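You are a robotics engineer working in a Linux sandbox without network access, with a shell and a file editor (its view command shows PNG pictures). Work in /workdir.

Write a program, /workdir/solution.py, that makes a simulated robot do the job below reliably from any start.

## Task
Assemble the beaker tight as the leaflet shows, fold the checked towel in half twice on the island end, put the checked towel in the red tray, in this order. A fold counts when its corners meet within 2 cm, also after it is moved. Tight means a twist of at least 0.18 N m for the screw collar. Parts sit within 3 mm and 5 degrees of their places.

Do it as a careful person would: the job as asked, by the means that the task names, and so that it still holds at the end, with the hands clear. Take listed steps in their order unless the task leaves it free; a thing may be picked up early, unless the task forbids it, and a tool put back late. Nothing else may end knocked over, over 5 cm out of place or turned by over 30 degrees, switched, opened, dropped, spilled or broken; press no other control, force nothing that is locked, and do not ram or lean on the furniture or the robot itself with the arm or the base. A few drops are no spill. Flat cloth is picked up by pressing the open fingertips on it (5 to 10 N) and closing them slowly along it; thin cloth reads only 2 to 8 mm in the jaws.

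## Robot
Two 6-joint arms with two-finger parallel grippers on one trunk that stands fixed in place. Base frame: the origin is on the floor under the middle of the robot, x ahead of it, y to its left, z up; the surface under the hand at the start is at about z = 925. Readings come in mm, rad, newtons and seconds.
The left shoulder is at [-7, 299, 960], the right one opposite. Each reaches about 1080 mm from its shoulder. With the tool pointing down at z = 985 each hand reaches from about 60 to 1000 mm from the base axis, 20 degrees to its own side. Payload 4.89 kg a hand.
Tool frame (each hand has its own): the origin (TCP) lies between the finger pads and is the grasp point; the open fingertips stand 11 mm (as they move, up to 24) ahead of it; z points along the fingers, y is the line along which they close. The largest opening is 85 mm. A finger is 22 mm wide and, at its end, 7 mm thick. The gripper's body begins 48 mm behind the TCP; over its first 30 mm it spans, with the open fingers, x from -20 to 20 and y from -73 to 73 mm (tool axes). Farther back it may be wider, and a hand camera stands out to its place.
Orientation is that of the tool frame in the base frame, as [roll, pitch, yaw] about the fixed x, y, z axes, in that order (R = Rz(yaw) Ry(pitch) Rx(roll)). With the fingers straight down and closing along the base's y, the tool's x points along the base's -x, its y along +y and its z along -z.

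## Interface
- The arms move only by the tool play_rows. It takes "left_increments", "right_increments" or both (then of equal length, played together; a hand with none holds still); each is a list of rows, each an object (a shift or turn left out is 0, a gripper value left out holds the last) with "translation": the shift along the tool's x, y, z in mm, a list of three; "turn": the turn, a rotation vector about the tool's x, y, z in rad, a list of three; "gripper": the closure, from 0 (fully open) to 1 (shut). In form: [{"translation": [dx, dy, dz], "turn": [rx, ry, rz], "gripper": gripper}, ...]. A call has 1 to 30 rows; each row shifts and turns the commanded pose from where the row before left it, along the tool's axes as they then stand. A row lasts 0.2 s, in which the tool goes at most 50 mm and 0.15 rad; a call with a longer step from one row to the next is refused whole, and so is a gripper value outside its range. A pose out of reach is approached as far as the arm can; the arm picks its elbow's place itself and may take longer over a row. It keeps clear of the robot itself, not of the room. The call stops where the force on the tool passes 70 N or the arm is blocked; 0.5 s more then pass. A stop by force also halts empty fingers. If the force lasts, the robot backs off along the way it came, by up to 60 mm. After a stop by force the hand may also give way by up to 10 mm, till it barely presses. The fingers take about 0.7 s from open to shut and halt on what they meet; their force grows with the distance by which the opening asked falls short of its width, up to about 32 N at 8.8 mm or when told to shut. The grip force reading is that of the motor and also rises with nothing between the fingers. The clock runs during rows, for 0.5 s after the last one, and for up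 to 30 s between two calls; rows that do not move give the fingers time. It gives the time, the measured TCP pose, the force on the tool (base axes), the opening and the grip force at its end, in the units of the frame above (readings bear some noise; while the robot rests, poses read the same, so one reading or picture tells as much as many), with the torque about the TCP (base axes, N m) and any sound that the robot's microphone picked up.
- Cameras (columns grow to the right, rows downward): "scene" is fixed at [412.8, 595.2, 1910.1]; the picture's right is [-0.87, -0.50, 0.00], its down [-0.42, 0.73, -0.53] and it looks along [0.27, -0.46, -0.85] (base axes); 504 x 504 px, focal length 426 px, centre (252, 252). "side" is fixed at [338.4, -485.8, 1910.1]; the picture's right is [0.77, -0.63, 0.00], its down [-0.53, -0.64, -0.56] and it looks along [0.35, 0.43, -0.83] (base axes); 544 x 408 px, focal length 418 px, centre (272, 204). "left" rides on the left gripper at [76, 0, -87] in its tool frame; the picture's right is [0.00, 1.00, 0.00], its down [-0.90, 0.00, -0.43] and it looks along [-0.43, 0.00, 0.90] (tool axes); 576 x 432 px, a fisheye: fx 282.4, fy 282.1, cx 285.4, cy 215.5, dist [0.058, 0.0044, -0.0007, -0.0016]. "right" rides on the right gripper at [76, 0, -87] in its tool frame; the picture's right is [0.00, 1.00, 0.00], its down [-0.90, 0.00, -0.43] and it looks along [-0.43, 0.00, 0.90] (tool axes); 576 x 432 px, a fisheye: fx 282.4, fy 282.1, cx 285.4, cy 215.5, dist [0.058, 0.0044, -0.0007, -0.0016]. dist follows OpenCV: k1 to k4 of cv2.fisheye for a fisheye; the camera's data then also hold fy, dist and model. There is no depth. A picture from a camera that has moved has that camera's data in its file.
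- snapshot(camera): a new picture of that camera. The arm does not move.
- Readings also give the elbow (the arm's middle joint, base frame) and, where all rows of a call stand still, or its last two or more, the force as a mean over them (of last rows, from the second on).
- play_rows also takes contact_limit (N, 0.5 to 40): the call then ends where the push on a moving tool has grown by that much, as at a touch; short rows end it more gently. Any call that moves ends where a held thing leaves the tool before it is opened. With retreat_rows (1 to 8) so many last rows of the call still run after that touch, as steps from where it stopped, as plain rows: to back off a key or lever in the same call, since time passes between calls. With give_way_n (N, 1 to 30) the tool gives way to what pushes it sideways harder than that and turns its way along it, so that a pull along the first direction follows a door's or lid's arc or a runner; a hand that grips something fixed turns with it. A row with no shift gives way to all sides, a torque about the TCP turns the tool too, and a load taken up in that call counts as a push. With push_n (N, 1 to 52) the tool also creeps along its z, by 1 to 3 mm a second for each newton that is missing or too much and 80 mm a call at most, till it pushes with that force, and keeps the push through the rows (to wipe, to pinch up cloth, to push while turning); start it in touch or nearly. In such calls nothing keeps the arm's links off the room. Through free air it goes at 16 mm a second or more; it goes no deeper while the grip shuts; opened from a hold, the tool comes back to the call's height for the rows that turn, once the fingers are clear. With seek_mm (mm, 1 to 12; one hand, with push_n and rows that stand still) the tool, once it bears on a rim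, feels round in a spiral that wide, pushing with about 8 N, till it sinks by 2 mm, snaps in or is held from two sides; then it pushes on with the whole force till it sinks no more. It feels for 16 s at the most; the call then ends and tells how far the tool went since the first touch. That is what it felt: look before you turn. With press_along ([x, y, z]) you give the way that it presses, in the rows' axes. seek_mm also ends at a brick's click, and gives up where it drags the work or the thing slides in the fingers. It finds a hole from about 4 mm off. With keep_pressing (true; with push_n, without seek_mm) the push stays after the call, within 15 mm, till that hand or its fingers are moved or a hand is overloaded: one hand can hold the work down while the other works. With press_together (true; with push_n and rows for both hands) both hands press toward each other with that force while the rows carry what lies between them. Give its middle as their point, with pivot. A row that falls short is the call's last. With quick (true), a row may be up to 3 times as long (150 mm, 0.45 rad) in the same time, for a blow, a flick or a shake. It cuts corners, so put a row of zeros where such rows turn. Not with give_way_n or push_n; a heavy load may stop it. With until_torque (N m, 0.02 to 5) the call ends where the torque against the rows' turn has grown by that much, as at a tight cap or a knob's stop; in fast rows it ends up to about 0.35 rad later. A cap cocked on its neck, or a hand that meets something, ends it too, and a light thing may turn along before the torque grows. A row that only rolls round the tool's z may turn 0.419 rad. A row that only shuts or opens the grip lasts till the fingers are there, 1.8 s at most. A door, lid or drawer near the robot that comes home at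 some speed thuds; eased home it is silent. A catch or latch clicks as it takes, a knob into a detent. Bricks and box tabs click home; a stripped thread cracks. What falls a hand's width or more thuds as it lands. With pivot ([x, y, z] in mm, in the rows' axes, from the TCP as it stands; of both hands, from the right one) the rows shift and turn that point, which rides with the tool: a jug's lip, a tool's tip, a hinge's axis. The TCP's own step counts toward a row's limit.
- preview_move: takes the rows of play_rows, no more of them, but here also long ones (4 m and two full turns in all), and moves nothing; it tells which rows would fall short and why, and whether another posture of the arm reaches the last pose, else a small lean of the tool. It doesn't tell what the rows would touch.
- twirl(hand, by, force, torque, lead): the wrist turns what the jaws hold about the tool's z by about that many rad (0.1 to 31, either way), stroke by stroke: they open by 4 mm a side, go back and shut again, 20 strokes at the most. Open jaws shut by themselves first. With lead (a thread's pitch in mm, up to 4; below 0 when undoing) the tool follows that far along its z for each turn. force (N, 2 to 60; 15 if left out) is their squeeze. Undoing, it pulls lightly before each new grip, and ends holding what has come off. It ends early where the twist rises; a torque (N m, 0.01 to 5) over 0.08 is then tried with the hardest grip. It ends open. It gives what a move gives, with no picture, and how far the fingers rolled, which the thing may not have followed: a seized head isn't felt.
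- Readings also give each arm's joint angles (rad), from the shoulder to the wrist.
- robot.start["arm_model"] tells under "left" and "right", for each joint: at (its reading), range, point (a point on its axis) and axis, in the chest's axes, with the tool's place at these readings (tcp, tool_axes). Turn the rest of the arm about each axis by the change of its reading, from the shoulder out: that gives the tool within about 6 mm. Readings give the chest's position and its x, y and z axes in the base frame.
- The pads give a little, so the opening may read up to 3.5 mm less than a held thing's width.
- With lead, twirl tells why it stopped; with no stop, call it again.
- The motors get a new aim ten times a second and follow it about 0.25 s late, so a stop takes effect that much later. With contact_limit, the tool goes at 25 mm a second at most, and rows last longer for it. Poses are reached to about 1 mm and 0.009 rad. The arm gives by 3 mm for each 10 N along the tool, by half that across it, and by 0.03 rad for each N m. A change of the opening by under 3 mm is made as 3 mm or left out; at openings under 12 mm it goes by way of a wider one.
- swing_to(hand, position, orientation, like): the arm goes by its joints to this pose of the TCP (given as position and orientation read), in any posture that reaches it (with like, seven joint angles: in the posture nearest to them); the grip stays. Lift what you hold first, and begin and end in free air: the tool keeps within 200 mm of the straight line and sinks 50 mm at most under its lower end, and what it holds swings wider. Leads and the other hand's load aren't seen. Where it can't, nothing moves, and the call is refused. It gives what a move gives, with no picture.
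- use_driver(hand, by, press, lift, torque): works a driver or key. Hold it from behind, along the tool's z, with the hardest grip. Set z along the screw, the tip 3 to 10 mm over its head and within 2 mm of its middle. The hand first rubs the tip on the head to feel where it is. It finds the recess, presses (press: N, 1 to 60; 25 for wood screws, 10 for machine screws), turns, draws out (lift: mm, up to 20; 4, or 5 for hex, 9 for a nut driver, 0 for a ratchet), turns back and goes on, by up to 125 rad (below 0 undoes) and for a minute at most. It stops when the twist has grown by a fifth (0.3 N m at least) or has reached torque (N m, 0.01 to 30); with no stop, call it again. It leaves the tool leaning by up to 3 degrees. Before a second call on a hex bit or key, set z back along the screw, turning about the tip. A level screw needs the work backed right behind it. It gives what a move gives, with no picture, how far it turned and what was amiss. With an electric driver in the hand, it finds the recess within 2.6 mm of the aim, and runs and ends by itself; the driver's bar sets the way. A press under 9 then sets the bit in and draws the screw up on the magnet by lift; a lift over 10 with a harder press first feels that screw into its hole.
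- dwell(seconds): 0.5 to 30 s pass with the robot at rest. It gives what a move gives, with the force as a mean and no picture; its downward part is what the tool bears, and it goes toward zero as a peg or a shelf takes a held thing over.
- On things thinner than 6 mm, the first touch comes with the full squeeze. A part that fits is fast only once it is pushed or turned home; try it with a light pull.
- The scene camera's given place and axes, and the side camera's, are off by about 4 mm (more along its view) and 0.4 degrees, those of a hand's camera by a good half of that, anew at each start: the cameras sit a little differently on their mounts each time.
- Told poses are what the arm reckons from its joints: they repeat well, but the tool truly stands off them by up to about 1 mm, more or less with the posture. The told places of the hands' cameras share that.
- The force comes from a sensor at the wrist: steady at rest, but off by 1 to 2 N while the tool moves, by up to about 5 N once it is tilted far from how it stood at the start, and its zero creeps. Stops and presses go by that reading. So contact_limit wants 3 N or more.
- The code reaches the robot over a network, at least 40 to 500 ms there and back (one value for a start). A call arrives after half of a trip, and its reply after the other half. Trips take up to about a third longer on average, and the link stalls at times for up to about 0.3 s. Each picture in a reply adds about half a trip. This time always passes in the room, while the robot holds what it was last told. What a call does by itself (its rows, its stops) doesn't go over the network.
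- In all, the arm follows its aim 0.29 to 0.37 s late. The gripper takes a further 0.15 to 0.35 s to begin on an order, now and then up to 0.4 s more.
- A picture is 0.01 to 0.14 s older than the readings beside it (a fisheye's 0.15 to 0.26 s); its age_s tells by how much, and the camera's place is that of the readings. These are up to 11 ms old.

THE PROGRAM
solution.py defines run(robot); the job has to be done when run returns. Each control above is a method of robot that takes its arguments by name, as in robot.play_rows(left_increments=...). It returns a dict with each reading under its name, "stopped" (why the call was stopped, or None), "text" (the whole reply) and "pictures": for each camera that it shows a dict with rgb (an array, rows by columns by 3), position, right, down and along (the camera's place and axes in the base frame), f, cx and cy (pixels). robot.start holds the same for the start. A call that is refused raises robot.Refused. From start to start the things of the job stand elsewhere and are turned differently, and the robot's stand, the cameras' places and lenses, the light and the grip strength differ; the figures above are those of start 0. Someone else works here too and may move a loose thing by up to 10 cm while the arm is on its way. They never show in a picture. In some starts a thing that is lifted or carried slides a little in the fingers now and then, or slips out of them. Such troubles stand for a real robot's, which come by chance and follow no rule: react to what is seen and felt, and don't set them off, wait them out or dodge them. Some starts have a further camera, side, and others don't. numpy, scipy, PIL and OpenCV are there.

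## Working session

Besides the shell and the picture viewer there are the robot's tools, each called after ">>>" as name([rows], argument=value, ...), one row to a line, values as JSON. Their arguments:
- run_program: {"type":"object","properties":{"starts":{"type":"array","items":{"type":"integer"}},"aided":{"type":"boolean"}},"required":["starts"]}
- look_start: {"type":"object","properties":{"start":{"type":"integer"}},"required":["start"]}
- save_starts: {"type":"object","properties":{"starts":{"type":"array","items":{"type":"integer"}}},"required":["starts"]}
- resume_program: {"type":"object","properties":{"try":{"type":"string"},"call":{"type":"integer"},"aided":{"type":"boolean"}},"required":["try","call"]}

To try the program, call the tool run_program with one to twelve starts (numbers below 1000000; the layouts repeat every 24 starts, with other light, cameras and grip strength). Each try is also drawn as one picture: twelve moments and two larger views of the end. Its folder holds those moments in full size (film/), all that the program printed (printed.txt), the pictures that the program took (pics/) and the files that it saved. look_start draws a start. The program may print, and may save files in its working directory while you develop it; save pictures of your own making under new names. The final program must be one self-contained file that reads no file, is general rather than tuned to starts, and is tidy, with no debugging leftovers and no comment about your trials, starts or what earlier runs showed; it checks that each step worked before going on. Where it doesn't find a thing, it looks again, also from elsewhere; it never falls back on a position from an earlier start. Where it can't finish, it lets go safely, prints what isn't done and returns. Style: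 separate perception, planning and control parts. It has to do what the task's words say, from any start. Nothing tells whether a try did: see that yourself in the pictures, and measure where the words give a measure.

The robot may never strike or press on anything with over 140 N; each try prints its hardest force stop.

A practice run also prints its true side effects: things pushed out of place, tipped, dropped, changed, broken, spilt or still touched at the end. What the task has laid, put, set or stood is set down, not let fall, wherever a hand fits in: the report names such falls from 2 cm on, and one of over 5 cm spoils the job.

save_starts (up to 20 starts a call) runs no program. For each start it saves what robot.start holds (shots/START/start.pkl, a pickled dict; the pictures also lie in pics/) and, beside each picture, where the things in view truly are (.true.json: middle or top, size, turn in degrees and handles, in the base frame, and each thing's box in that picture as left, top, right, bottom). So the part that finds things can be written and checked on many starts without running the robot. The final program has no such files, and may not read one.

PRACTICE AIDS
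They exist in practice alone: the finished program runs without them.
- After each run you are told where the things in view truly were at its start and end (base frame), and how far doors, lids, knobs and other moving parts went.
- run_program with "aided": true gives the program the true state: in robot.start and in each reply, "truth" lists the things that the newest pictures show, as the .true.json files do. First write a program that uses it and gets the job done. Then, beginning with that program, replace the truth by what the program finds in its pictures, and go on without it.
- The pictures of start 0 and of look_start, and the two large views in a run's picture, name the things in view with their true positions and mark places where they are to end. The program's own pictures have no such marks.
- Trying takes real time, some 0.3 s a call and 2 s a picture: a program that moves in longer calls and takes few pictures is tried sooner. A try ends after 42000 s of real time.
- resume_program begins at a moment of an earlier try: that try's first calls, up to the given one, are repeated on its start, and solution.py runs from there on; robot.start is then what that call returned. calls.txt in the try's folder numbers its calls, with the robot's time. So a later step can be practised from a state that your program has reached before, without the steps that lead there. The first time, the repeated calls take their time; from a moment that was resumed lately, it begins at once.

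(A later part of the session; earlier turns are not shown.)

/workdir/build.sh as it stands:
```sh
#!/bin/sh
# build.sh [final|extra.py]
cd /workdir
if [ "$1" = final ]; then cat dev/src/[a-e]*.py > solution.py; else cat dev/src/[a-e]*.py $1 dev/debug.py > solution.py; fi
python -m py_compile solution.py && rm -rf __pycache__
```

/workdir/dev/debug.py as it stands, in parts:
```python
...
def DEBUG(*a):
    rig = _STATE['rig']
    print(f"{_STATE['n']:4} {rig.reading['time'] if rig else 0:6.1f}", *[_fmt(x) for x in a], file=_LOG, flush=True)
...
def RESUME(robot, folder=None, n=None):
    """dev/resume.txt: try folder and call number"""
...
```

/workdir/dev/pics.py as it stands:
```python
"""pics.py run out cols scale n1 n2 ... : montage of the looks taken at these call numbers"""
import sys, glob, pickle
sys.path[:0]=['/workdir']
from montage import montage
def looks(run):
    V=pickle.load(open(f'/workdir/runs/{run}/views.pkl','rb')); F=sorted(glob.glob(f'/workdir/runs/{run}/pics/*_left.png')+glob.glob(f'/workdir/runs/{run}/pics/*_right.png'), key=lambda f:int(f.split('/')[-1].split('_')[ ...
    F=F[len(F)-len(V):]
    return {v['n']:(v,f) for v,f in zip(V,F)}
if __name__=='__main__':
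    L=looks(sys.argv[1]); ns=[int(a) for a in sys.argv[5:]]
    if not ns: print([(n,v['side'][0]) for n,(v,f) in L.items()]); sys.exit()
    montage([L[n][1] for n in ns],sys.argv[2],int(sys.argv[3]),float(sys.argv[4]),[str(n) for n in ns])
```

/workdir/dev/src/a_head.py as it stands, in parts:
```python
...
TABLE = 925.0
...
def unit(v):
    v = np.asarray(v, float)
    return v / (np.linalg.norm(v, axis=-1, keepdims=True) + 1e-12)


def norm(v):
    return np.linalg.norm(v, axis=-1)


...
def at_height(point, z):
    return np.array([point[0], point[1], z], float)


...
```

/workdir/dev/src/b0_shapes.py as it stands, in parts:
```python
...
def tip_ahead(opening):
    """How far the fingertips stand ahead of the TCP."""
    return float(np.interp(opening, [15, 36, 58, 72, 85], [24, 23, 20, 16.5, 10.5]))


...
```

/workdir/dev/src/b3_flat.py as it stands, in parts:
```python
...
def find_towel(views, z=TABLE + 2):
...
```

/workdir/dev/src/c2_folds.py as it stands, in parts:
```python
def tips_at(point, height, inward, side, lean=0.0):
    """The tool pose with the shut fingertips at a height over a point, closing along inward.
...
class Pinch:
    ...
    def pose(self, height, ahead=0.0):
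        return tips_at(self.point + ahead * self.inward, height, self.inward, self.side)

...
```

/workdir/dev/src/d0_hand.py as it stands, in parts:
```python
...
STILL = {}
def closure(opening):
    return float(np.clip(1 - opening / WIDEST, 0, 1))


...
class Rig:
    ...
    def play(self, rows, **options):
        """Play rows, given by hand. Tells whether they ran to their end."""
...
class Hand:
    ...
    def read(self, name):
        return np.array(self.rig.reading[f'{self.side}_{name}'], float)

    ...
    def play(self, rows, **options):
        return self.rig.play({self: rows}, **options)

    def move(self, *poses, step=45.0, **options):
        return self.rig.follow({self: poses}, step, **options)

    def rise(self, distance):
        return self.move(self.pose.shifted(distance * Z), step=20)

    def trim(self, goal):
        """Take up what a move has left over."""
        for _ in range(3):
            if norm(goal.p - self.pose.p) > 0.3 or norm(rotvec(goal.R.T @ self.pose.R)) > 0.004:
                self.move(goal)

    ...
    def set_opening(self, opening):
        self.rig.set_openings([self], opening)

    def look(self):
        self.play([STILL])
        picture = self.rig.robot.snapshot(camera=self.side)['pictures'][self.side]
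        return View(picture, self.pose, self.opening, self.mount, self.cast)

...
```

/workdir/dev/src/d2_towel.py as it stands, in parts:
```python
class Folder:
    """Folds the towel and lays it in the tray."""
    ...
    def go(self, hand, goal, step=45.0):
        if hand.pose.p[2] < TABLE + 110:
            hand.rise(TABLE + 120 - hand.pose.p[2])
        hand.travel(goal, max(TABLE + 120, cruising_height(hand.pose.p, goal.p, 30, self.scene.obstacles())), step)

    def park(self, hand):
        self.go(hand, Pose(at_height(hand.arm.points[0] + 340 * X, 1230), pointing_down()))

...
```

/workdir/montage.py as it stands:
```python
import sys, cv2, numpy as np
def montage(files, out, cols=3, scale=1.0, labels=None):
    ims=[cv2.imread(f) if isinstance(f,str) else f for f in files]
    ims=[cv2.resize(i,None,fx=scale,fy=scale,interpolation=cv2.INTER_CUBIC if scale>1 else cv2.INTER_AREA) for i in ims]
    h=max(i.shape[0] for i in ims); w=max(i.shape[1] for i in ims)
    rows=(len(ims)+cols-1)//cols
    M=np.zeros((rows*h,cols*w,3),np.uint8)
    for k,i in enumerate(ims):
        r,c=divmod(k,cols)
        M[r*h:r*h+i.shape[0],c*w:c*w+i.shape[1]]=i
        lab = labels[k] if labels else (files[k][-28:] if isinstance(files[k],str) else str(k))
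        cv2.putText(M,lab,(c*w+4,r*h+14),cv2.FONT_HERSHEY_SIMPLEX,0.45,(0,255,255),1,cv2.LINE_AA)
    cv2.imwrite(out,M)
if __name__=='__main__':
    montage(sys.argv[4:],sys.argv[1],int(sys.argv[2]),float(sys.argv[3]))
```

View /workdir/v/a.png

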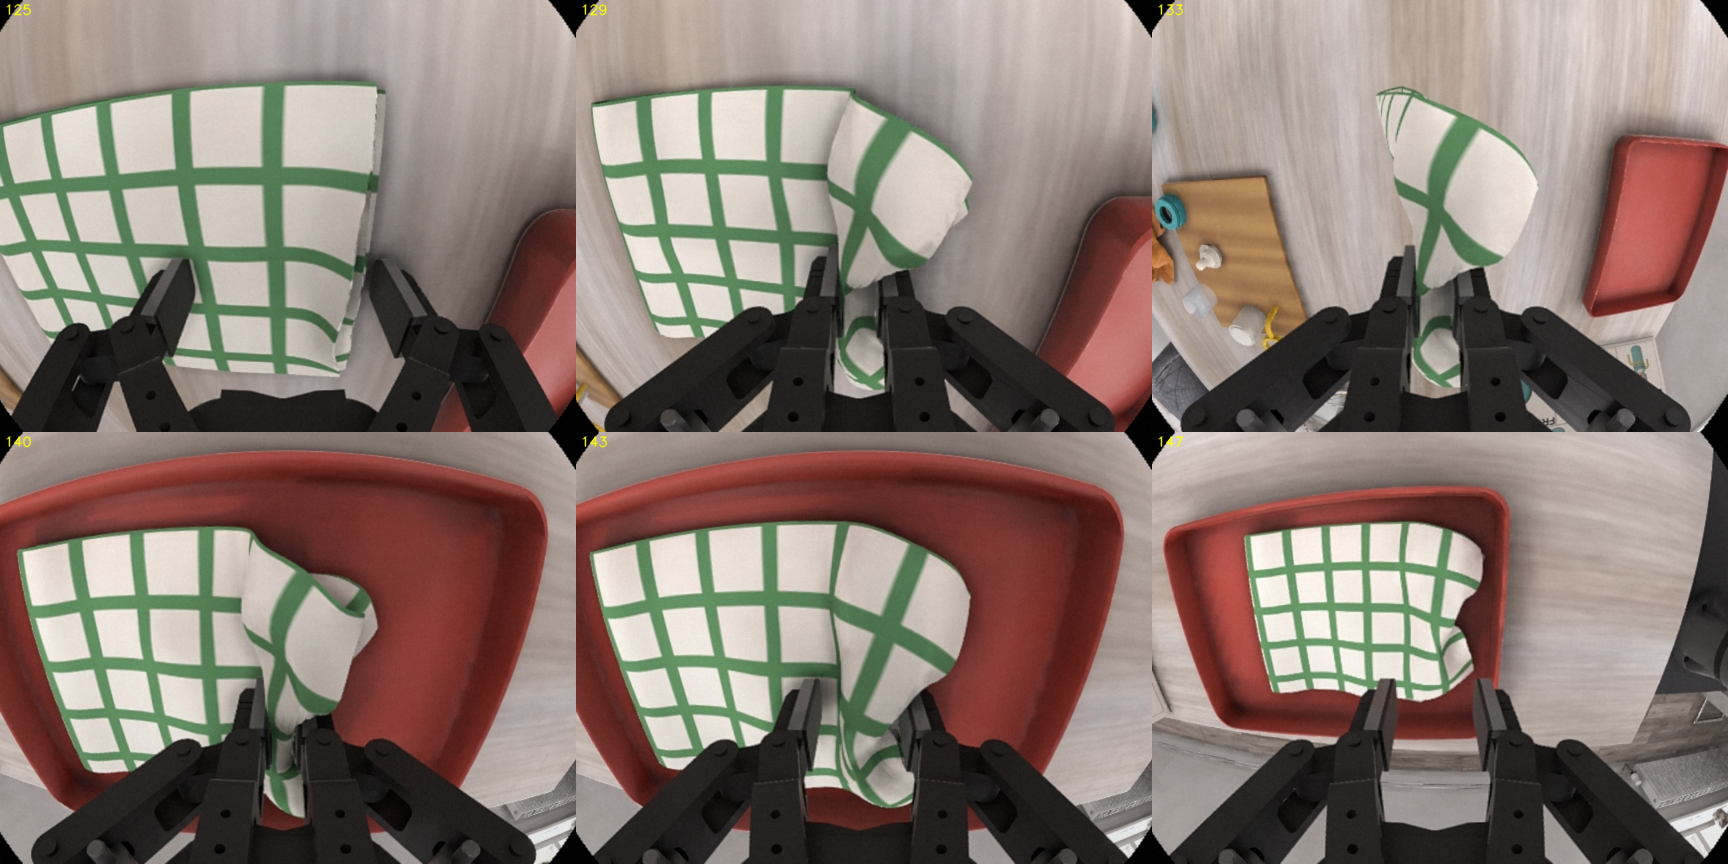

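```bash
cd /workdir
cat > dev/x5.py <<'E'

def run(robot):
    """free-form towel trials; pops 'folder call code' from dev/queue.txt"""
    import fcntl
    with open('/workdir/dev/queue.txt', 'r+') as f:
        fcntl.flock(f, fcntl.LOCK_EX)
        lines = f.read().splitlines(); line = lines[0]
        f.seek(0); f.truncate(); f.write('\n'.join(lines[1:]) + '\n')
    folder, n, code = line.split(None, 2)
    rig, scene = RESUME(robot, folder, n)
    DEBUG(line)
    G = globals(); G.update(rig=rig, scene=scene, job=Folder(rig, scene))
    exec(open('/workdir/dev/lab.py').read(), G)
    exec(code, G)
E
cat > dev/lab.py <<'E'
hand = rig.left
def corners(): return np.array(_T['checked towel']['own_corners'])
def state(tag, look=True):
    if look: hand.look()
    C = corners(); t = _T['checked towel']
    msg = f"{tag}: gap {norm(C[:, None] - C).max():.0f} rel {(C[:3] - C[3]).astype(int).tolist()} z3 {C[3, 2] - TABLE:.0f} top {t['top_z'] - TABLE:.0f} open {t['lies_open']} w {hand.opening:.1f}"
    DEBUG(msg); return msg
def tips():
    return [round(float(hand.pose(np.array([0, s * hand.opening / 2, tip_ahead(hand.opening)]))[2] - TABLE), 1) for s in (-1, 1)]
def felt(tag): DEBUG(tag, 'w', hand.opening, 'tips', tips(), 'F', hand.read('ft_force'), 'M', hand.read('moment') * 1000)
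def frame():
    """the corner stack, and the ways along the long and the short edge"""
    towel = find_towel([hand.look()]); DEBUG(towel)
    fw, lf, C = towel.forward, towel.leftward, corners()
    c = at_height(C.mean(0), TABLE); c += fw * ((C - c) @ fw).max() + lf * ((C - c) @ lf).max()
    return c, -lf, -fw
def take(point, inward, side, w, push=10, lean=0.0, layers=4, step=5.0):
    hand.set_opening(w)
    job.go(hand, tips_at(point, 60, inward, side, lean))
    hand.move(tips_at(point, 25, inward, side, lean), step=10)
    hand.trim(tips_at(point, 22, inward, side, lean))
    hand.move(tips_at(point, 4 + layers - tip_ahead(0) + tip_ahead(w), inward, side, lean), step=8)
    hand.play([STILL] * 6, push_n=push); felt('pressed'); hand.look()
    shares = np.linspace(closure(w), 1, int(w / step) + 1)[1:]
    hand.play([{'gripper': s} for s in shares] + [STILL] * 2, push_n=push); felt('closed')
    hand.set_opening(0)
def spread(w, push=6, step=5.0):
    hand.play([STILL] * 6, push_n=push); felt('down')
    shares = np.linspace(closure(hand.opening), closure(w), int(w / step) + 1)[1:]
    hand.play([{'gripper': s} for s in shares] + [STILL] * 2, push_n=push); felt('spread')
def both(back, inset, w, push=10, slant=0.0, wide=None, push2=6, lean=0.0, swap=False, step=5.0):
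    c, long, short = frame(); job.park(rig.right); state('start', False)
    far = c + 210 * long + 148 * short
    if swap: long, short = short, long
    inward = np.cos(slant) * long + np.sin(slant) * short
    point = c + inset * short + (back + w / 2) * inward
    side = -1
    take(point, inward, side, w, push, lean, step=step); print(state('shut'))
    trail = far - point; h = norm(trail)
    at = lambda a, z: tips_at(point + a * trail, z, inward, side)
    hand.move(at(0, 35), step=8); state('35')
    hand.move(*[at(a, z * h) for a, z in ((0.3, 0.62), (0.7, 1.0), (0.85, 1.35))], step=12); print(state('hang'))
    if norm(corners()[:, None] - corners()).max() > 70: return
    hand.move(*[at(a, z * h) for a, z in ((1, 1.35), (1, 1.12), (0.845, 0.96), (0.44, 0.65), (0.1, 0.28))], at(0, 10), step=10); state('laid')
    spread(wide or w, push2); state('spread')
    hand.rise(120); print(state('end'))
E
./build.sh dev/x5.py
cat > dev/queue.txt <<'E'
026_start0 110 both(12,20,70)
026_start0 110 both(14,20,50,push=6)
E
```

```text
(no output)
```

>>> resume_program(try="026_start0", call=110, aided=true)

```text
start 0: the program ran to its end; ended at 253 s after 23 calls; force stops 0; side effects: du towel is still touched; picture: runs/041_start0/film.png
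truly, at the start (base frame, mm): beaker cup middle [552.0, -256.0, 990.0], turned 13.0 degrees; handle ring middle [827.0, -219.0, 958.0], turned -179.0 degrees; spout middle [670.0, -317.0, 957.0], turned 119.0 degrees; screw collar middle [589.0, -374.0, 948.0], turned -77.0 degrees; spout cover middle [766.0, -387.0, 959.0], turned -73.0 degrees; checked towel middle [700.0, 63.0, 926.0], its own corners [[551.0, 267.0, 926.0], [550.0, -144.0, 926.0], [850.0, -144.0, 926.0], [848.0, 267.0, 926.0]], 100% lying open; island end top [640.0, -62.0, 925.0], turned -90.0 degrees; tray top [630.0, 393.0, 929.0], turned -87.0 degrees
truly, at the end (base frame, mm): beaker cup middle [436.0, -402.0, 978.0], turned 13.0 degrees; handle ring middle [827.0, -219.0, 958.0], turned -179.0 degrees; spout middle [670.0, -317.0, 957.0], turned 119.0 degrees; screw collar middle [589.0, -374.0, 948.0], turned -77.0 degrees; spout cover middle [766.0, -387.0, 959.0], turned -73.0 degrees; checked towel middle [456.0, 47.0, 1027.0], its own corners [[563.0, 98.0, 927.0], [372.0, 38.0, 976.0], [485.0, 29.0, 1189.0], [564.0, 118.0, 926.0]], 15% lying open; island end top [640.0, -62.0, 925.0], turned -90.0 degrees; tray top [630.0, 393.0, 929.0], turned -87.0 degrees; orange t-shirt middle [661.0, -539.0, 955.0], its own corners (two of the hem, then the upper outer ends) [[629.0, -550.0, 934.0], [655.0, -557.0, 926.0], [719.0, -625.0, 926.0], [634.0, -439.0, 927.0]], the middle of its top edge [705.0, -522.0, 927.0], 21% lying open
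shut: gap 16 rel [[-2, -1, 1], [-6, 1, 3], [-7, -14, 2]] z3 1 top 23 open 0.24 w 13.5
hang: gap 289 rel [[-1, -20, 1], [-192, -80, 50], [-79, -89, 263]] z3 1 top 298 open 0.15 w 12.9
```

>>> resume_program(try="026_start0", call=110, aided=true)

```text
start 0: the program ran to its end; ended at 250 s after 23 calls; force stops 0; side effects: du towel is still touched; picture: runs/042_start0/film.png
truly, at the start (base frame, mm): beaker cup middle [552.0, -256.0, 990.0], turned 13.0 degrees; handle ring middle [827.0, -219.0, 958.0], turned -179.0 degrees; spout middle [670.0, -317.0, 957.0], turned 119.0 degrees; screw collar middle [589.0, -374.0, 948.0], turned -77.0 degrees; spout cover middle [766.0, -387.0, 959.0], turned -73.0 degrees; checked towel middle [700.0, 63.0, 926.0], its own corners [[551.0, 267.0, 926.0], [550.0, -144.0, 926.0], [850.0, -144.0, 926.0], [848.0, 267.0, 926.0]], 100% lying open; island end top [640.0, -62.0, 925.0], turned -90.0 degrees; tray top [630.0, 393.0, 929.0], turned -87.0 degrees
truly, at the end (base frame, mm): beaker cup middle [436.0, -402.0, 978.0], turned 13.0 degrees; handle ring middle [827.0, -219.0, 958.0], turned -179.0 degrees; spout middle [670.0, -317.0, 957.0], turned 119.0 degrees; screw collar middle [589.0, -374.0, 948.0], turned -77.0 degrees; spout cover middle [766.0, -387.0, 959.0], turned -73.0 degrees; checked towel middle [456.0, 54.0, 1025.0], its own corners [[568.0, 122.0, 928.0], [392.0, 104.0, 994.0], [484.0, 31.0, 1198.0], [568.0, 119.0, 926.0]], 17% lying open; island end top [640.0, -62.0, 925.0], turned -90.0 degrees; tray top [630.0, 393.0, 929.0], turned -87.0 degrees; orange t-shirt middle [661.0, -539.0, 955.0], its own corners (two of the hem, then the upper outer ends)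 [[629.0, -550.0, 934.0], [655.0, -557.0, 926.0], [719.0, -625.0, 926.0], [634.0, -439.0, 927.0]], the middle of its top edge [705.0, -522.0, 927.0], 21% lying open
shut: gap 22 rel [[-2, 1, 4], [-5, 0, 6], [-6, -21, 3]] z3 1 top 23 open 0.25 w 2.4
hang: gap 298 rel [[0, 3, 2], [-171, -10, 69], [-84, -88, 272]] z3 1 top 304 open 0.17 w 2.4
```

```bash
cd /workdir && cut -c1-170 runs/041_start0/log.txt runs/042_start0/log.txt; python - <<'E'
import sys; sys.path[:0]=['/workdir','/workdir/dev']
from pics import looks; from montage import montage
F=[]
for r in ('041_start0','042_start0'):
    L=looks(r); ns=sorted(L); F+=[L[n][1] for n in ns[1:4]]
montage(F,'v/a.png',3,1.0,['']*6)
E
```

```text
 110  213.8 026_start0 110 both(12,20,70)
 112  214.8 [[449, -6], [606, -6], [592, 205], [449, 206]] size [149.9 211.6] fill 0.97 stray 0 whole True
 113  219.8 start: gap 13 rel [[-2, -1, 2], [-5, 1, 3], [-8, -3, 10]] z3 1 top 20 open 0.27 w 29.7
 121  232.4 pressed w 70.80 tips (3.60, 3.60) F [-1.7 -0.4  9. ] M [ 50. -90.  10.]
 124  240.0 closed w 13.50 tips (5.00, 5.00) F [-0.9 -2.1 10.7] M [ 30. -80. -10.]
 127  241.9 shut: gap 16 rel [[-2, -1, 1], [-6, 1, 3], [-7, -14, 2]] z3 1 top 23 open 0.24 w 13.5
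 130  244.8 35: gap 30 rel [[0, -14, 1], [-3, -15, 4], [-7, -25, 16]] z3 1 top 47 open 0.24 w 12.9
 133  252.2 hang: gap 289 rel [[-1, -20, 1], [-192, -80, 50], [-79, -89, 263]] z3 1 top 298 open 0.15 w 12.9
 133  252.2 end; real s 133.56
 110  213.8 026_start0 110 both(14,20,50,push=6)
 112  214.8 [[449, -6], [606, -6], [592, 205], [449, 206]] size [149.9 211.6] fill 0.97 stray 0 whole True
 113  219.7 start: gap 13 rel [[-2, -1, 2], [-5, 1, 3], [-8, -3, 10]] z3 1 top 20 open 0.27 w 29.7
 121  232.2 pressed w 50.10 tips (4.30, 4.60) F [-1.5  0.5  6.6] M [ -40. -110.  -10.]
 124  237.5 closed w 2.40 tips (4.70, 4.70) F [0.2 1.2 6.2] M [  0. -90. -10.]
 127  239.3 shut: gap 22 rel [[-2, 1, 4], [-5, 0, 6], [-6, -21, 3]] z3 1 top 23 open 0.25 w 2.4
 130  242.2 35: gap 41 rel [[-1, 2, 1], [-4, 2, 3], [-5, -37, 14]] z3 1 top 48 open 0.26 w 2.4
 133  249.7 hang: gap 298 rel [[0, 3, 2], [-171, -10, 69], [-84, -88, 272]] z3 1 top 304 open 0.17 w 2.4
 133  249.7 end; real s 79.23
```

View /workdir/v/a.png

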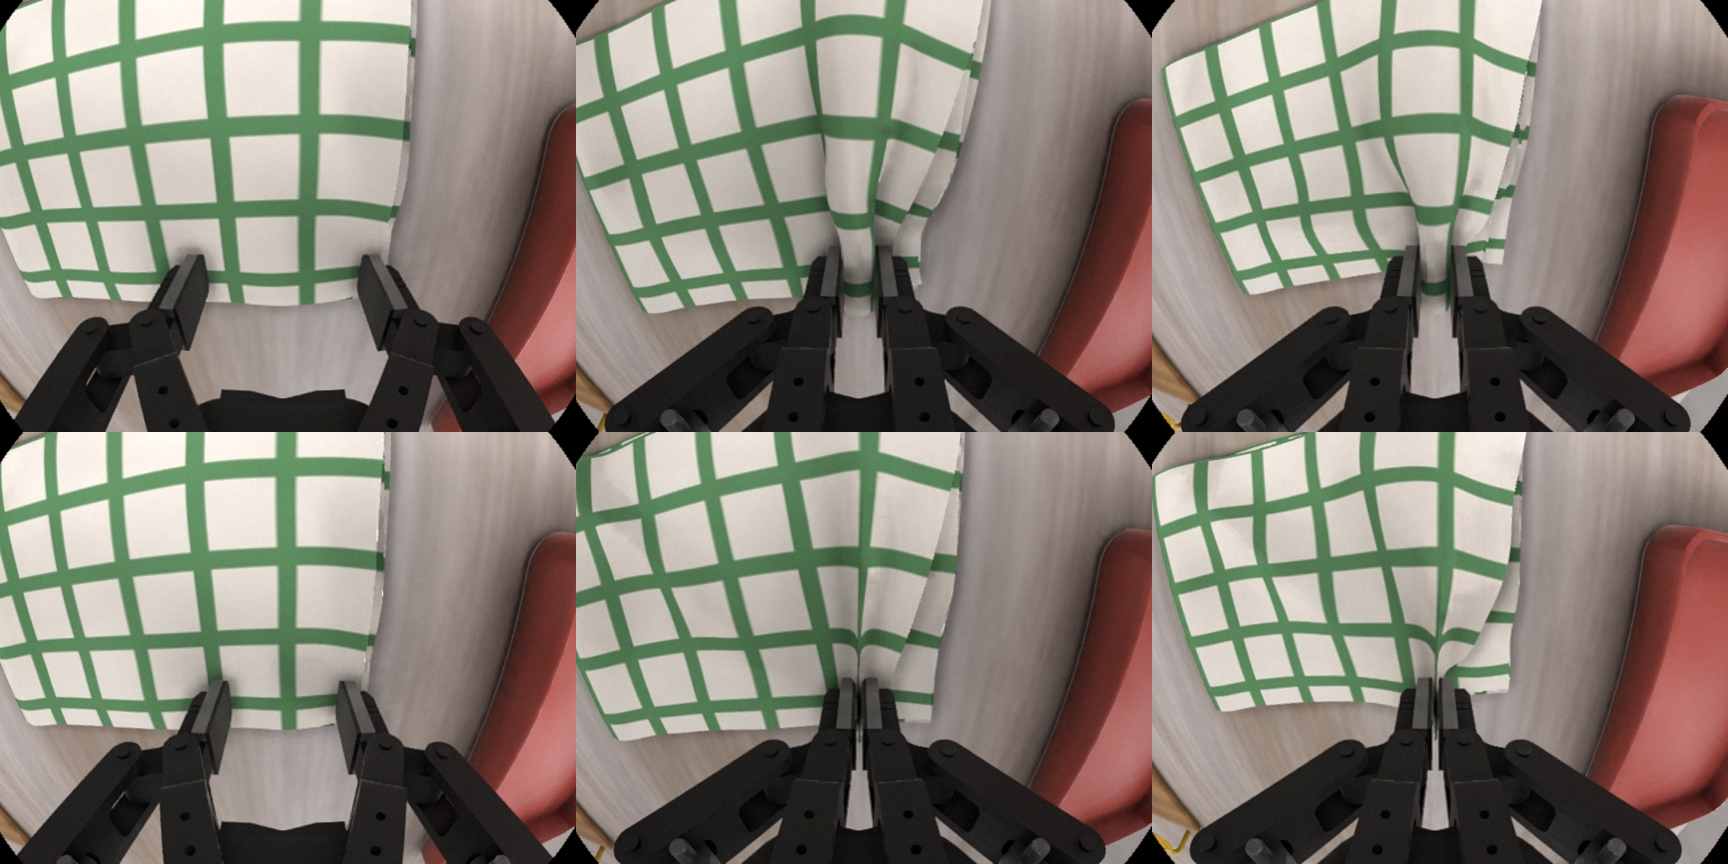

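```bash
cd /workdir && cut -c1-220 runs/039_start9/log.txt | head -16; cut -c1-220 runs/040_start13/log.txt | head -14;  python dev/pics.py 039_start9; python dev/pics.py 040_start13; cut -c1-200 runs/036_start0/log.txt;  cut -c1-200 runs/028_start0/log.txt
```

```text
 124  246.5   tray [298.4 211.6] err [-4.4 -3.6]
 124  246.5 survey folds 2 [[423, 16], [576, 10], [571, 224], [423, 221]] size [150.1 209.7] fill 0.98 stray 0 whole True
 124  246.5     true [573, 218, 926] [[-3, 1, 1], [1, 2, 3], [0, 2, 7]] d03 3 d12 4 max 7 top 941.0
 124  246.5 == CHECK towel
 130  259.7   corner [570.9 224.3] -> [577.7 222.4] err [4.7 4.4 1. ]
 134  266.6     tips 82.00 inner z 4.40 outer z -0.32 slid 0.15 Fz 9.30 Fin -2.11 M -354.59
 135  272.3     tips 4.00 inner z 3.36 outer z 2.57 slid 0.49 Fz 8.50 Fin -2.61 M 20.53
 136  273.3 pinch left 4.00 [525.  169.6   3. ]
 137  275.4   carry 3.60 [522.5 168.9  31.6]
 138  281.2   carry 3.60 [441.7  38.9 245.5]
 142  292.1   tray [294.  211.4] err [2.5 1.1]
 145  295.1   tray [294.  211.5] err [2.4 2. ]
 147  305.5   carry 3.60 [620.1 398.1  16.2]
 157  325.8   tray [289.2 210.7] err [-1.4 -0.8]
 157  325.8 survey folds None [[541, 343], [815, 388], [804, 452], [631, 503]] size [229.  124.5] fill 0.96 stray 13 whole True
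 157  325.8     true [742, 435, 930] [[-125, -40, 7], [-148, -53, 14], [-168, -71, 10]] d03 131 d12 27 max 183 top 1005.0
  90  152.9   tray [293.4 222.8] err [-4.4 -8.1]
  90  152.9 survey folds 1 [[503, -147], [652, -149], [655, 267], [508, 271]] size [147.9 416.8] fill 0.99 stray 0 whole True
  90  152.9     true [658, 265, 926] [[-3, -1, 4], [-8, -409, 12], [-5, -413, 0]] d03 5 d12 13 max 413 top 938.0
  90  152.9 == CHECK towel
  96  164.9   corner [ 652.3 -149. ] -> [ 656.6 -150.2] err [ 3.6 -2.2  1. ]
 100  170.9     tips 60.80 inner z 1.58 outer z -0.95 slid -0.48 Fz 9.70 Fin -1.00 M -391.81
 101  175.3     tips 3.20 inner z 1.74 outer z 1.37 slid -1.95 Fz 8.50 Fin -2.31 M -61.12
 102  176.2 pinch left 3.20 [585.1 -96.4   1.6]
 103  178.0   carry 2.90 [ 583.9 -101.1   35.2]
 104  180.3   carry 2.90 [ 583.1 -163.    33.7]
 105  185.4   carry 2.90 [587.1  18.6 161. ]
 107  186.4   corner [658.8 198.6] -> None err 
 108  192.0   carry 2.90 [589.6 144.4  12.4]
 119  212.6   tray [293.5 210.5] err [-4.7 -2.7]
[(118, 'l'), (121, 'r'), (124, 'l'), (130, 'l'), (142, 'l'), (145, 'l'), (154, 'l'), (157, 'l')]
[(84, 'l'), (87, 'r'), (90, 'l'), (96, 'l'), (107, 'l'), (116, 'r'), (119, 'l'), (125, 'l'), (134, 'r'), (137, 'l'), (143, 'l'), (152, 'r'), (155, 'l'), (161, 'l'), (170, 'r'), (173, 'l'), (179, 'l'), (188, 'r'), (191, 'l'), (197, 'l'), (206, 'r'), (209, 'l'), (215, 'l'), (224, 'r'), (227, 'l'), (233, 'l'), (242, 'r'), (245, 'l'), (251, 'l')]
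 110  213.8 026_start0 110 kind='tip',w=80,lean=0.06,out=2,push=10
 112  214.8 true [[596, 204, 928], [593, 206, 929], [590, 202, 936], [598, 205, 926]] d03 3 d12 9 d01 4 d23 13 d02 10 d13 6 top 945.0
 114  216.0 [[449, -6], [606, -6], [592, 205], [449, 206]] size [149.9 211.6] fill 0.97 stray 0 whole True
 123  234.3 pressed (3.50, -0.40) [-0.5  2.3  9.8] [ 250. -350.   90.]
 126  244.6 closing 8.40 (2.70, 2.20) [-1.  -1.8 11. ]
 127  245.5 shut 8.40 (2.70, 2.20) [-1.  -1.8 11. ]
 129  246.4 true [[573, 180, 931], [571, 182, 931], [574, 181, 954], [576, 177, 927]] d03 6 d12 23 d01 3 d23 27 d02 23 d13 8 top 968.0
 133  255.2 hang 5.10 true [[488, 46, 1179], [486, 48, 1178], [488, 46, 1203], [491, 43, 1174]] d03 7 d12 25 d01 3 d23 29 d02 24 d13 8 top 1217.0
 140  273.9 laid 5.10 true [[576, 406, 943], [573, 403, 943], [576, 406, 968], [580, 409, 939]] d03 6 d12 25 d01 4 d23 29 d02 25 d13 10 top 981.0
 143  276.4 open true [[564, 414, 946], [562, 413, 945], [562, 411, 982], [567, 420, 939]] d03 10 d12 37 d01 2 d23 44 d02 36 d13 10 top 984.0
 147  281.8 stroked true [[533, 440, 931], [530, 443, 931], [532, 441, 934], [535, 443, 930]] d03 4 d12 4 d01 4 d23 5 d02 3 d13 5 top 952.0
 155  296.2 ironed true [[532, 440, 931], [529, 443, 932], [532, 441, 934], [535, 443, 930]] d03 4 d12 4 d01 4 d23 5 d02 3 d13 6 top 952.0
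 155  296.2 end; real s 366.83
 110  213.8 026_start0 110 inset=25,w=80,lean=0.06,out=4,push=10
 112  214.8 true [[596, 204, 928], [593, 206, 929], [590, 202, 936], [598, 205, 926]] d03 3 d12 9 d01 4 d23 13 d02 10 d13 6 top 945.0
 114  216.0 [[449, -6], [606, -6], [592, 205], [449, 206]] size [149.9 211.6] fill 0.97 stray 0 whole True
 123  234.0 pressed (4.60, 0.30) [-0.2  1.3  9.6] [160.  20. -10.]
 126  241.2 closing 8.40 (3.80, 3.30) [-1.4 -1.1 10.6]
 127  242.2 shut 8.40 (3.80, 3.30) [-1.3 -1.  10.7]
 129  243.1 true [[594, 171, 932], [590, 172, 934], [588, 174, 950], [593, 176, 926]] d03 8 d12 16 d01 5 d23 25 d02 19 d13 9 top 964.0
 133  251.3 hang 8.10 true [[594, 55, 1149], [590, 56, 1152], [587, 56, 1167], [587, 60, 1134]] d03 17 d12 15 d01 5 d23 33 d02 19 d13 19 top 1181.0
 141  270.3 laid 7.20 true [[591, 452, 947], [591, 446, 949], [591, 444, 965], [583, 444, 933]] d03 18 d12 16 d01 6 d23 33 d02 20 d13 18 top 979.0
 144  272.9 open true [[571, 451, 937], [575, 450, 944], [576, 445, 968], [555, 435, 930]] d03 24 d12 25 d01 8 d23 45 d02 32 d13 29 top 978.0
 148  278.7 stroked true [[511, 432, 930], [512, 433, 932], [510, 434, 944], [509, 419, 930]] d03 13 d12 12 d01 2 d23 21 d02 14 d13 14 top 959.0
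 151  284.0 end; real s 254.86
```

```bash
cd /workdir && for r in 030 031 032 033; do grep -v "size\|end;" runs/${r}_start0/log.txt | cut -c13-200 | sed 's/d03.*top/top/'; done; python - <<'E'
import sys; sys.path[:0]=['/workdir','/workdir/dev']
from pics import looks; from montage import montage
F=[]
for r in ('030_start0','032_start0'):
    L=looks(r); ns=sorted(L); F+=[L[n][1] for n in (ns[3],ns[4],ns[6],ns[-1])]
montage(F,'v/a.png',4,0.8,['']*8)
E
```

```text
026_start0 110 kind='c2',inset=70,w=80,lean=0.06,out=4,push=10
true [[596, 204, 928], [593, 206, 929], [590, 202, 936], [598, 205, 926]] top 945.0
pressed (-0.30, 3.90) [-1.1 -1.4  9.9] [-310.  -20.    0.]
closing 6.90 (2.50, 3.00) [-0.6 -2.6 10.5]
shut 6.90 (2.50, 3.00) [-0.6 -2.5 10.1]
true [[591, 178, 928], [588, 179, 929], [588, 166, 935], [593, 178, 926]] top 963.0
hang 6.90 true [[598, 147, 990], [594, 148, 991], [603, 162, 1014], [597, 138, 985]] top 1182.0
laid 6.30 true [[743, 322, 932], [754, 331, 930], [738, 322, 935], [741, 325, 930]] top 979.0
open true [[744, 321, 932], [756, 330, 930], [740, 322, 935], [743, 324, 930]] top 970.0
stroked true [[744, 321, 932], [753, 330, 931], [736, 322, 935], [743, 324, 930]] top 952.0
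026_start0 110 kind='c1',inset=100,w=80,lean=0.06,out=4,push=10,stroke=45
true [[596, 204, 928], [593, 206, 929], [590, 202, 936], [598, 205, 926]] top 945.0
pressed (-0.30, 3.50) [-2.6  0.6 10.2] [ 80. 300.  10.]
closing 4.80 (2.60, 2.90) [-1.7 -0.8  8.9]
shut 4.80 (2.60, 2.90) [-2.1 -0.9  8.9]
true [[572, 206, 928], [562, 202, 929], [558, 198, 935], [575, 206, 926]] top 965.0
hang 4.80 true [[544, 184, 984], [541, 184, 1003], [555, 195, 1013], [548, 175, 955]] top 1121.0
CRASH
ost recent call last):
tion.py", line 1763, in run
n(_Spy(robot))
~^^^^^^^^^^^^^
tion.py", line 1644, in run
vel(poses[0], poses[0].p[2], 15); hand.look()
~~~^^^^^^^^^^^^^^^^^^^^^^^^^^^^^
tion.py", line 1061, in travel
ouble('a pose is out of reach')
rouble: a pose is out of reach
026_start0 110 kind='c2',inset=70,w=50,lean=0.08,out=4,push=10,stroke=40
true [[596, 204, 928], [593, 206, 929], [590, 202, 936], [598, 205, 926]] top 945.0
pressed (-0.30, 3.30) [-2.1 -1.3 10.2] [-180.  -60.   10.]
closing 3.30 (2.40, 2.70) [-0.9 -0.9 10.1]
shut 3.30 (2.40, 2.70) [-0.9 -0.7 10.5]
true [[589, 192, 928], [586, 193, 929], [584, 184, 934], [592, 192, 926]] top 958.0
hang 3.30 true [[582, 190, 986], [560, 164, 990], [583, 208, 1014], [578, 164, 975]] top 1204.0
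laid 3.30 true [[743, 330, 939], [748, 370, 932], [744, 350, 942], [735, 354, 930]] top 977.0
open true [[743, 330, 938], [749, 370, 932], [744, 350, 942], [735, 354, 930]] top 974.0
stroked true [[739, 330, 937], [739, 368, 933], [720, 337, 935], [733, 354, 930]] top 964.0
026_start0 110 kind='c2',inset=45,w=62,lean=0.07,out=4,push=10,stroke=50
true [[596, 204, 928], [593, 206, 929], [590, 202, 936], [598, 205, 926]] top 945.0
pressed (-0.60, 3.30) [-3.5 -0.7  9.6] [-110. -110.    0.]
closing 6.90 (3.20, 3.70) [-1.1 -1.2 10.2]
shut 6.90 (3.20, 3.70) [-1.5 -1.3  9.8]
true [[605, 182, 928], [603, 183, 929], [607, 169, 934], [607, 182, 926]] top 962.0
hang 3.60 true [[632, 166, 987], [602, 159, 994], [616, 189, 1022], [627, 130, 979]] top 1198.0
laid 3.60 true [[706, 297, 932], [740, 317, 940], [726, 308, 942], [697, 296, 930]] top 979.0
open true [[706, 297, 932], [741, 317, 939], [727, 310, 940], [697, 296, 930]] top 969.0
stroked true [[706, 297, 932], [736, 316, 938], [721, 304, 943], [697, 296, 930]] top 966.0
```

View /workdir/v/a.png

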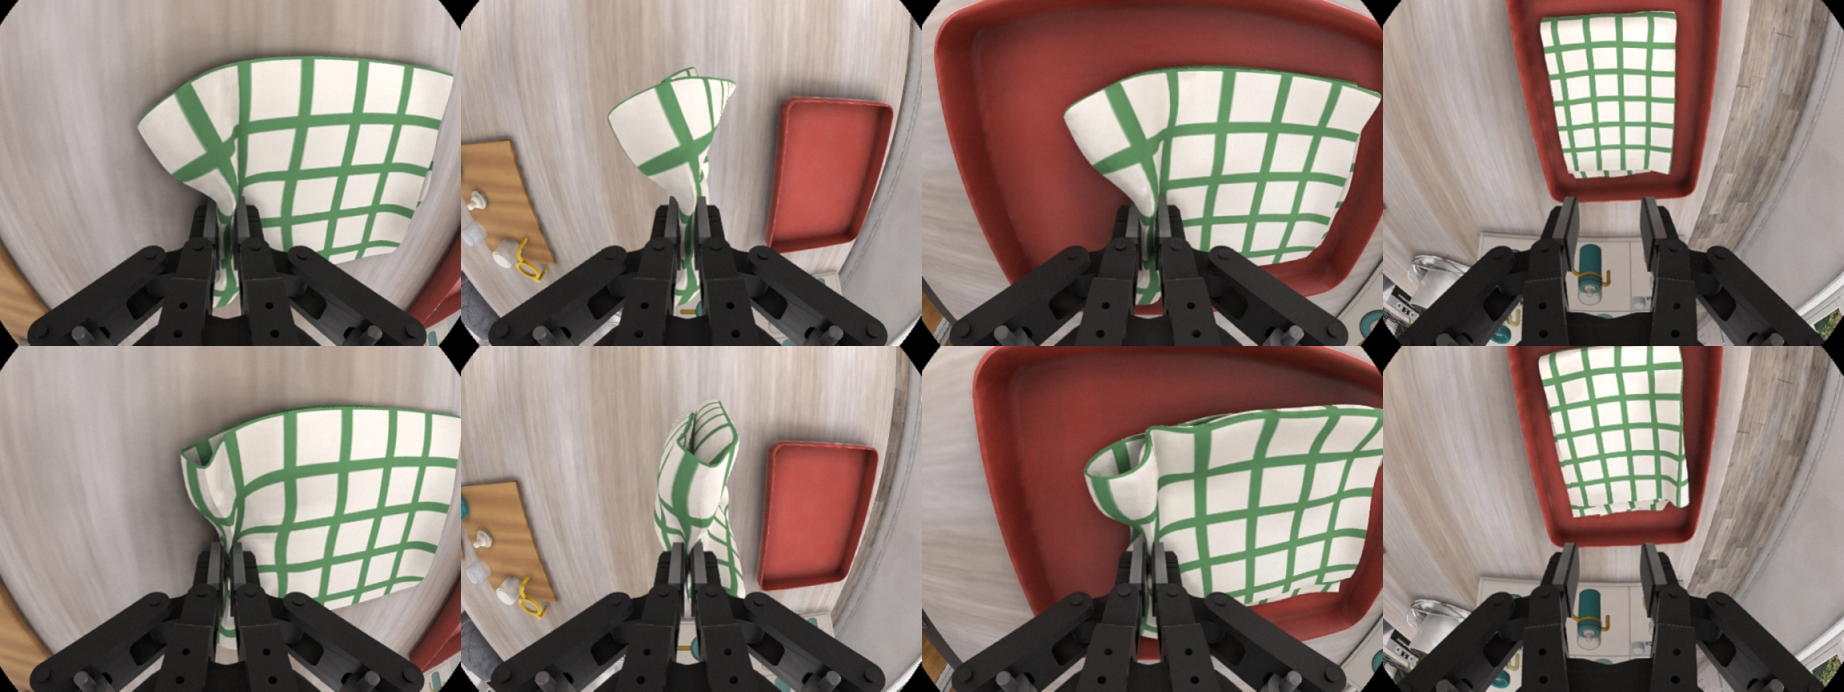

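```bash
cd /workdir && cat >> dev/lab.py <<'E'
def chord(s, w=84, push=8, step=4.0, side=None, follow=0.0, low=10):
    c, long, short = frame(); job.park(rig.right); state('start', False)
    far = c + 210 * long + 148 * short
    d, e = unit(long + short), unit(long - short)
    point = c + s * d
    side = side or (1 if np.cross(Z, e) @ d > 0 else -1)      # camera over the cloth
    take(point, e, side, w, push, 0.0, layers=2, step=step); print(state('shut'))
    if hand.opening < 0.8: return
    trail = far - point; h = norm(trail)
    at = lambda a, z: tips_at(point + a * trail, z, e, side)
    hand.move(at(0, 35), step=8); state('35')
    hand.move(*[at(a, z * h) for a, z in ((0.3, 0.62), (0.7, 1.0), (0.85, 1.35))], step=12); print(state('hang'))
    if norm(corners()[:, None] - corners()).max() > 70: return
    hand.move(*[at(a, z * h) for a, z in ((1, 1.35), (1, 1.12), (0.845, 0.96), (0.44, 0.65), (0.1, 0.28))], at(-0.1, low), step=10); state('laid')
    hand.set_opening(70); state('open')
    hand.rise(100); print(state('end'))
E
cat > dev/queue.txt <<'E'
026_start0 110 chord(28)
E
```

```text
(no output)
```

>>> resume_program(try="026_start0", call=110, aided=true)

```text
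start 0: the program ran to its end; ended at 278 s after 34 calls; force stops 0; side effects: none; picture: runs/043_start0/film.png
truly, at the start (base frame, mm): beaker cup middle [552.0, -256.0, 990.0], turned 13.0 degrees; handle ring middle [827.0, -219.0, 958.0], turned -179.0 degrees; spout middle [670.0, -317.0, 957.0], turned 119.0 degrees; screw collar middle [589.0, -374.0, 948.0], turned -77.0 degrees; spout cover middle [766.0, -387.0, 959.0], turned -73.0 degrees; checked towel middle [700.0, 63.0, 926.0], its own corners [[551.0, 267.0, 926.0], [550.0, -144.0, 926.0], [850.0, -144.0, 926.0], [848.0, 267.0, 926.0]], 100% lying open; island end top [640.0, -62.0, 925.0], turned -90.0 degrees; tray top [630.0, 393.0, 929.0], turned -87.0 degrees
truly, at the end (base frame, mm): beaker cup middle [436.0, -402.0, 978.0], turned 13.0 degrees; handle ring middle [827.0, -219.0, 958.0], turned -179.0 degrees; spout middle [670.0, -317.0, 957.0], turned 119.0 degrees; screw collar middle [589.0, -374.0, 948.0], turned -77.0 degrees; spout cover middle [766.0, -387.0, 959.0], turned -73.0 degrees; checked towel middle [541.0, 130.0, 938.0], its own corners [[616.0, 212.0, 943.0], [606.0, 215.0, 948.0], [611.0, 215.0, 961.0], [608.0, 201.0, 926.0]], 21% lying open; island end top [640.0, -62.0, 925.0], turned -90.0 degrees; tray top [630.0, 393.0, 929.0], turned -87.0 degrees; red tray middle [630.0, 393.0, 942.0], turned -87.0 degrees; orange t-shirt middle [661.0, -539.0, 955.0], its own corners (two of the hem, then the upper outer ends) [[629.0, -550.0, 934.0], [655.0, -557.0, 926.0], [719.0, -625.0, 926.0], [634.0, -439.0, 927.0]], the middle of its top edge [705.0, -522.0, 927.0], 21% lying open; beaker leaflet middle [996.0, 318.0, 1058.0], turned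 -90.0 degrees
shut: gap 46 rel [[1, 0, 28], [-6, -2, 16], [-7, -5, 45]] z3 1 top 46 open 0.23 w 4.5
hang: gap 46 rel [[1, 0, 28], [-6, -2, 16], [-6, -5, 45]] z3 311 top 356 open 0.11 w 4.5
end: gap 38 rel [[8, 11, 17], [-2, 14, 22], [3, 14, 35]] z3 1 top 39 open 0.21 w 70.5
```

```bash
cd /workdir && cat > dev/m.py <<'E'
"""m.py run[:i,j,..] ... : montage of looks (by index) into v/a.png; options c=cols s=scale"""
import sys, glob; sys.path[:0]=['/workdir','/workdir/dev']
from pics import looks; from montage import montage
F=[];N=[];c=3;s=1.0
for a in sys.argv[1:]:
    if a[:2]=='c=': c=int(a[2:]); continue
    if a[:2]=='s=': s=float(a[2:]); continue
    r,_,ix=a.partition(':'); r=glob.glob(f'/workdir/runs/{r}*')[0].split('/')[-1]
    L=looks(r); ns=sorted(L); ns=[ns[int(i)] for i in ix.split(',')] if ix else ns
    F+=[L[n][1] for n in ns]; N+=[f'{r[:3]}:{n}' for n in ns]
montage(F,'/workdir/v/a.png',c,s,N)
E
cut -c13-170 runs/043_start0/log.txt; python dev/m.py 043:1,2,3,4,5,7 s=0.9
```

```text
026_start0 110 chord(28)
[[449, -6], [606, -6], [592, 205], [449, 206]] size [149.9 211.6] fill 0.97 stray 0 whole True
start: gap 13 rel [[-2, -1, 2], [-5, 1, 3], [-8, -3, 10]] z3 1 top 20 open 0.27 w 29.7
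pressed w 85.20 tips (0.40, -0.00) F [-2.9 -0.6  7.6] M [180.  60.  10.]
  !! stopped in row 1 (left hand): the held thing left the tool; the commanded pose is now the 
closed w 4.50 tips (-0.10, -0.10) F [-1.6  0.1  7.7] M [ 70.  20. -10.]
shut: gap 46 rel [[1, 0, 28], [-6, -2, 16], [-7, -5, 45]] z3 1 top 46 open 0.23 w 4.5
35: gap 45 rel [[1, 0, 27], [-5, -2, 16], [-6, -5, 44]] z3 33 top 77 open 0.22 w 4.5
hang: gap 46 rel [[1, 0, 28], [-6, -2, 16], [-6, -5, 45]] z3 311 top 356 open 0.11 w 4.5
laid: gap 45 rel [[1, -1, 27], [-6, -2, 16], [-6, -6, 44]] z3 11 top 55 open 0.2 w 4.5
open: gap 38 rel [[8, 11, 17], [-2, 14, 22], [3, 14, 35]] z3 1 top 39 open 0.21 w 70.5
end: gap 38 rel [[8, 11, 17], [-2, 14, 22], [3, 14, 35]] z3 1 top 39 open 0.21 w 70.5
end; real s 171.93
```

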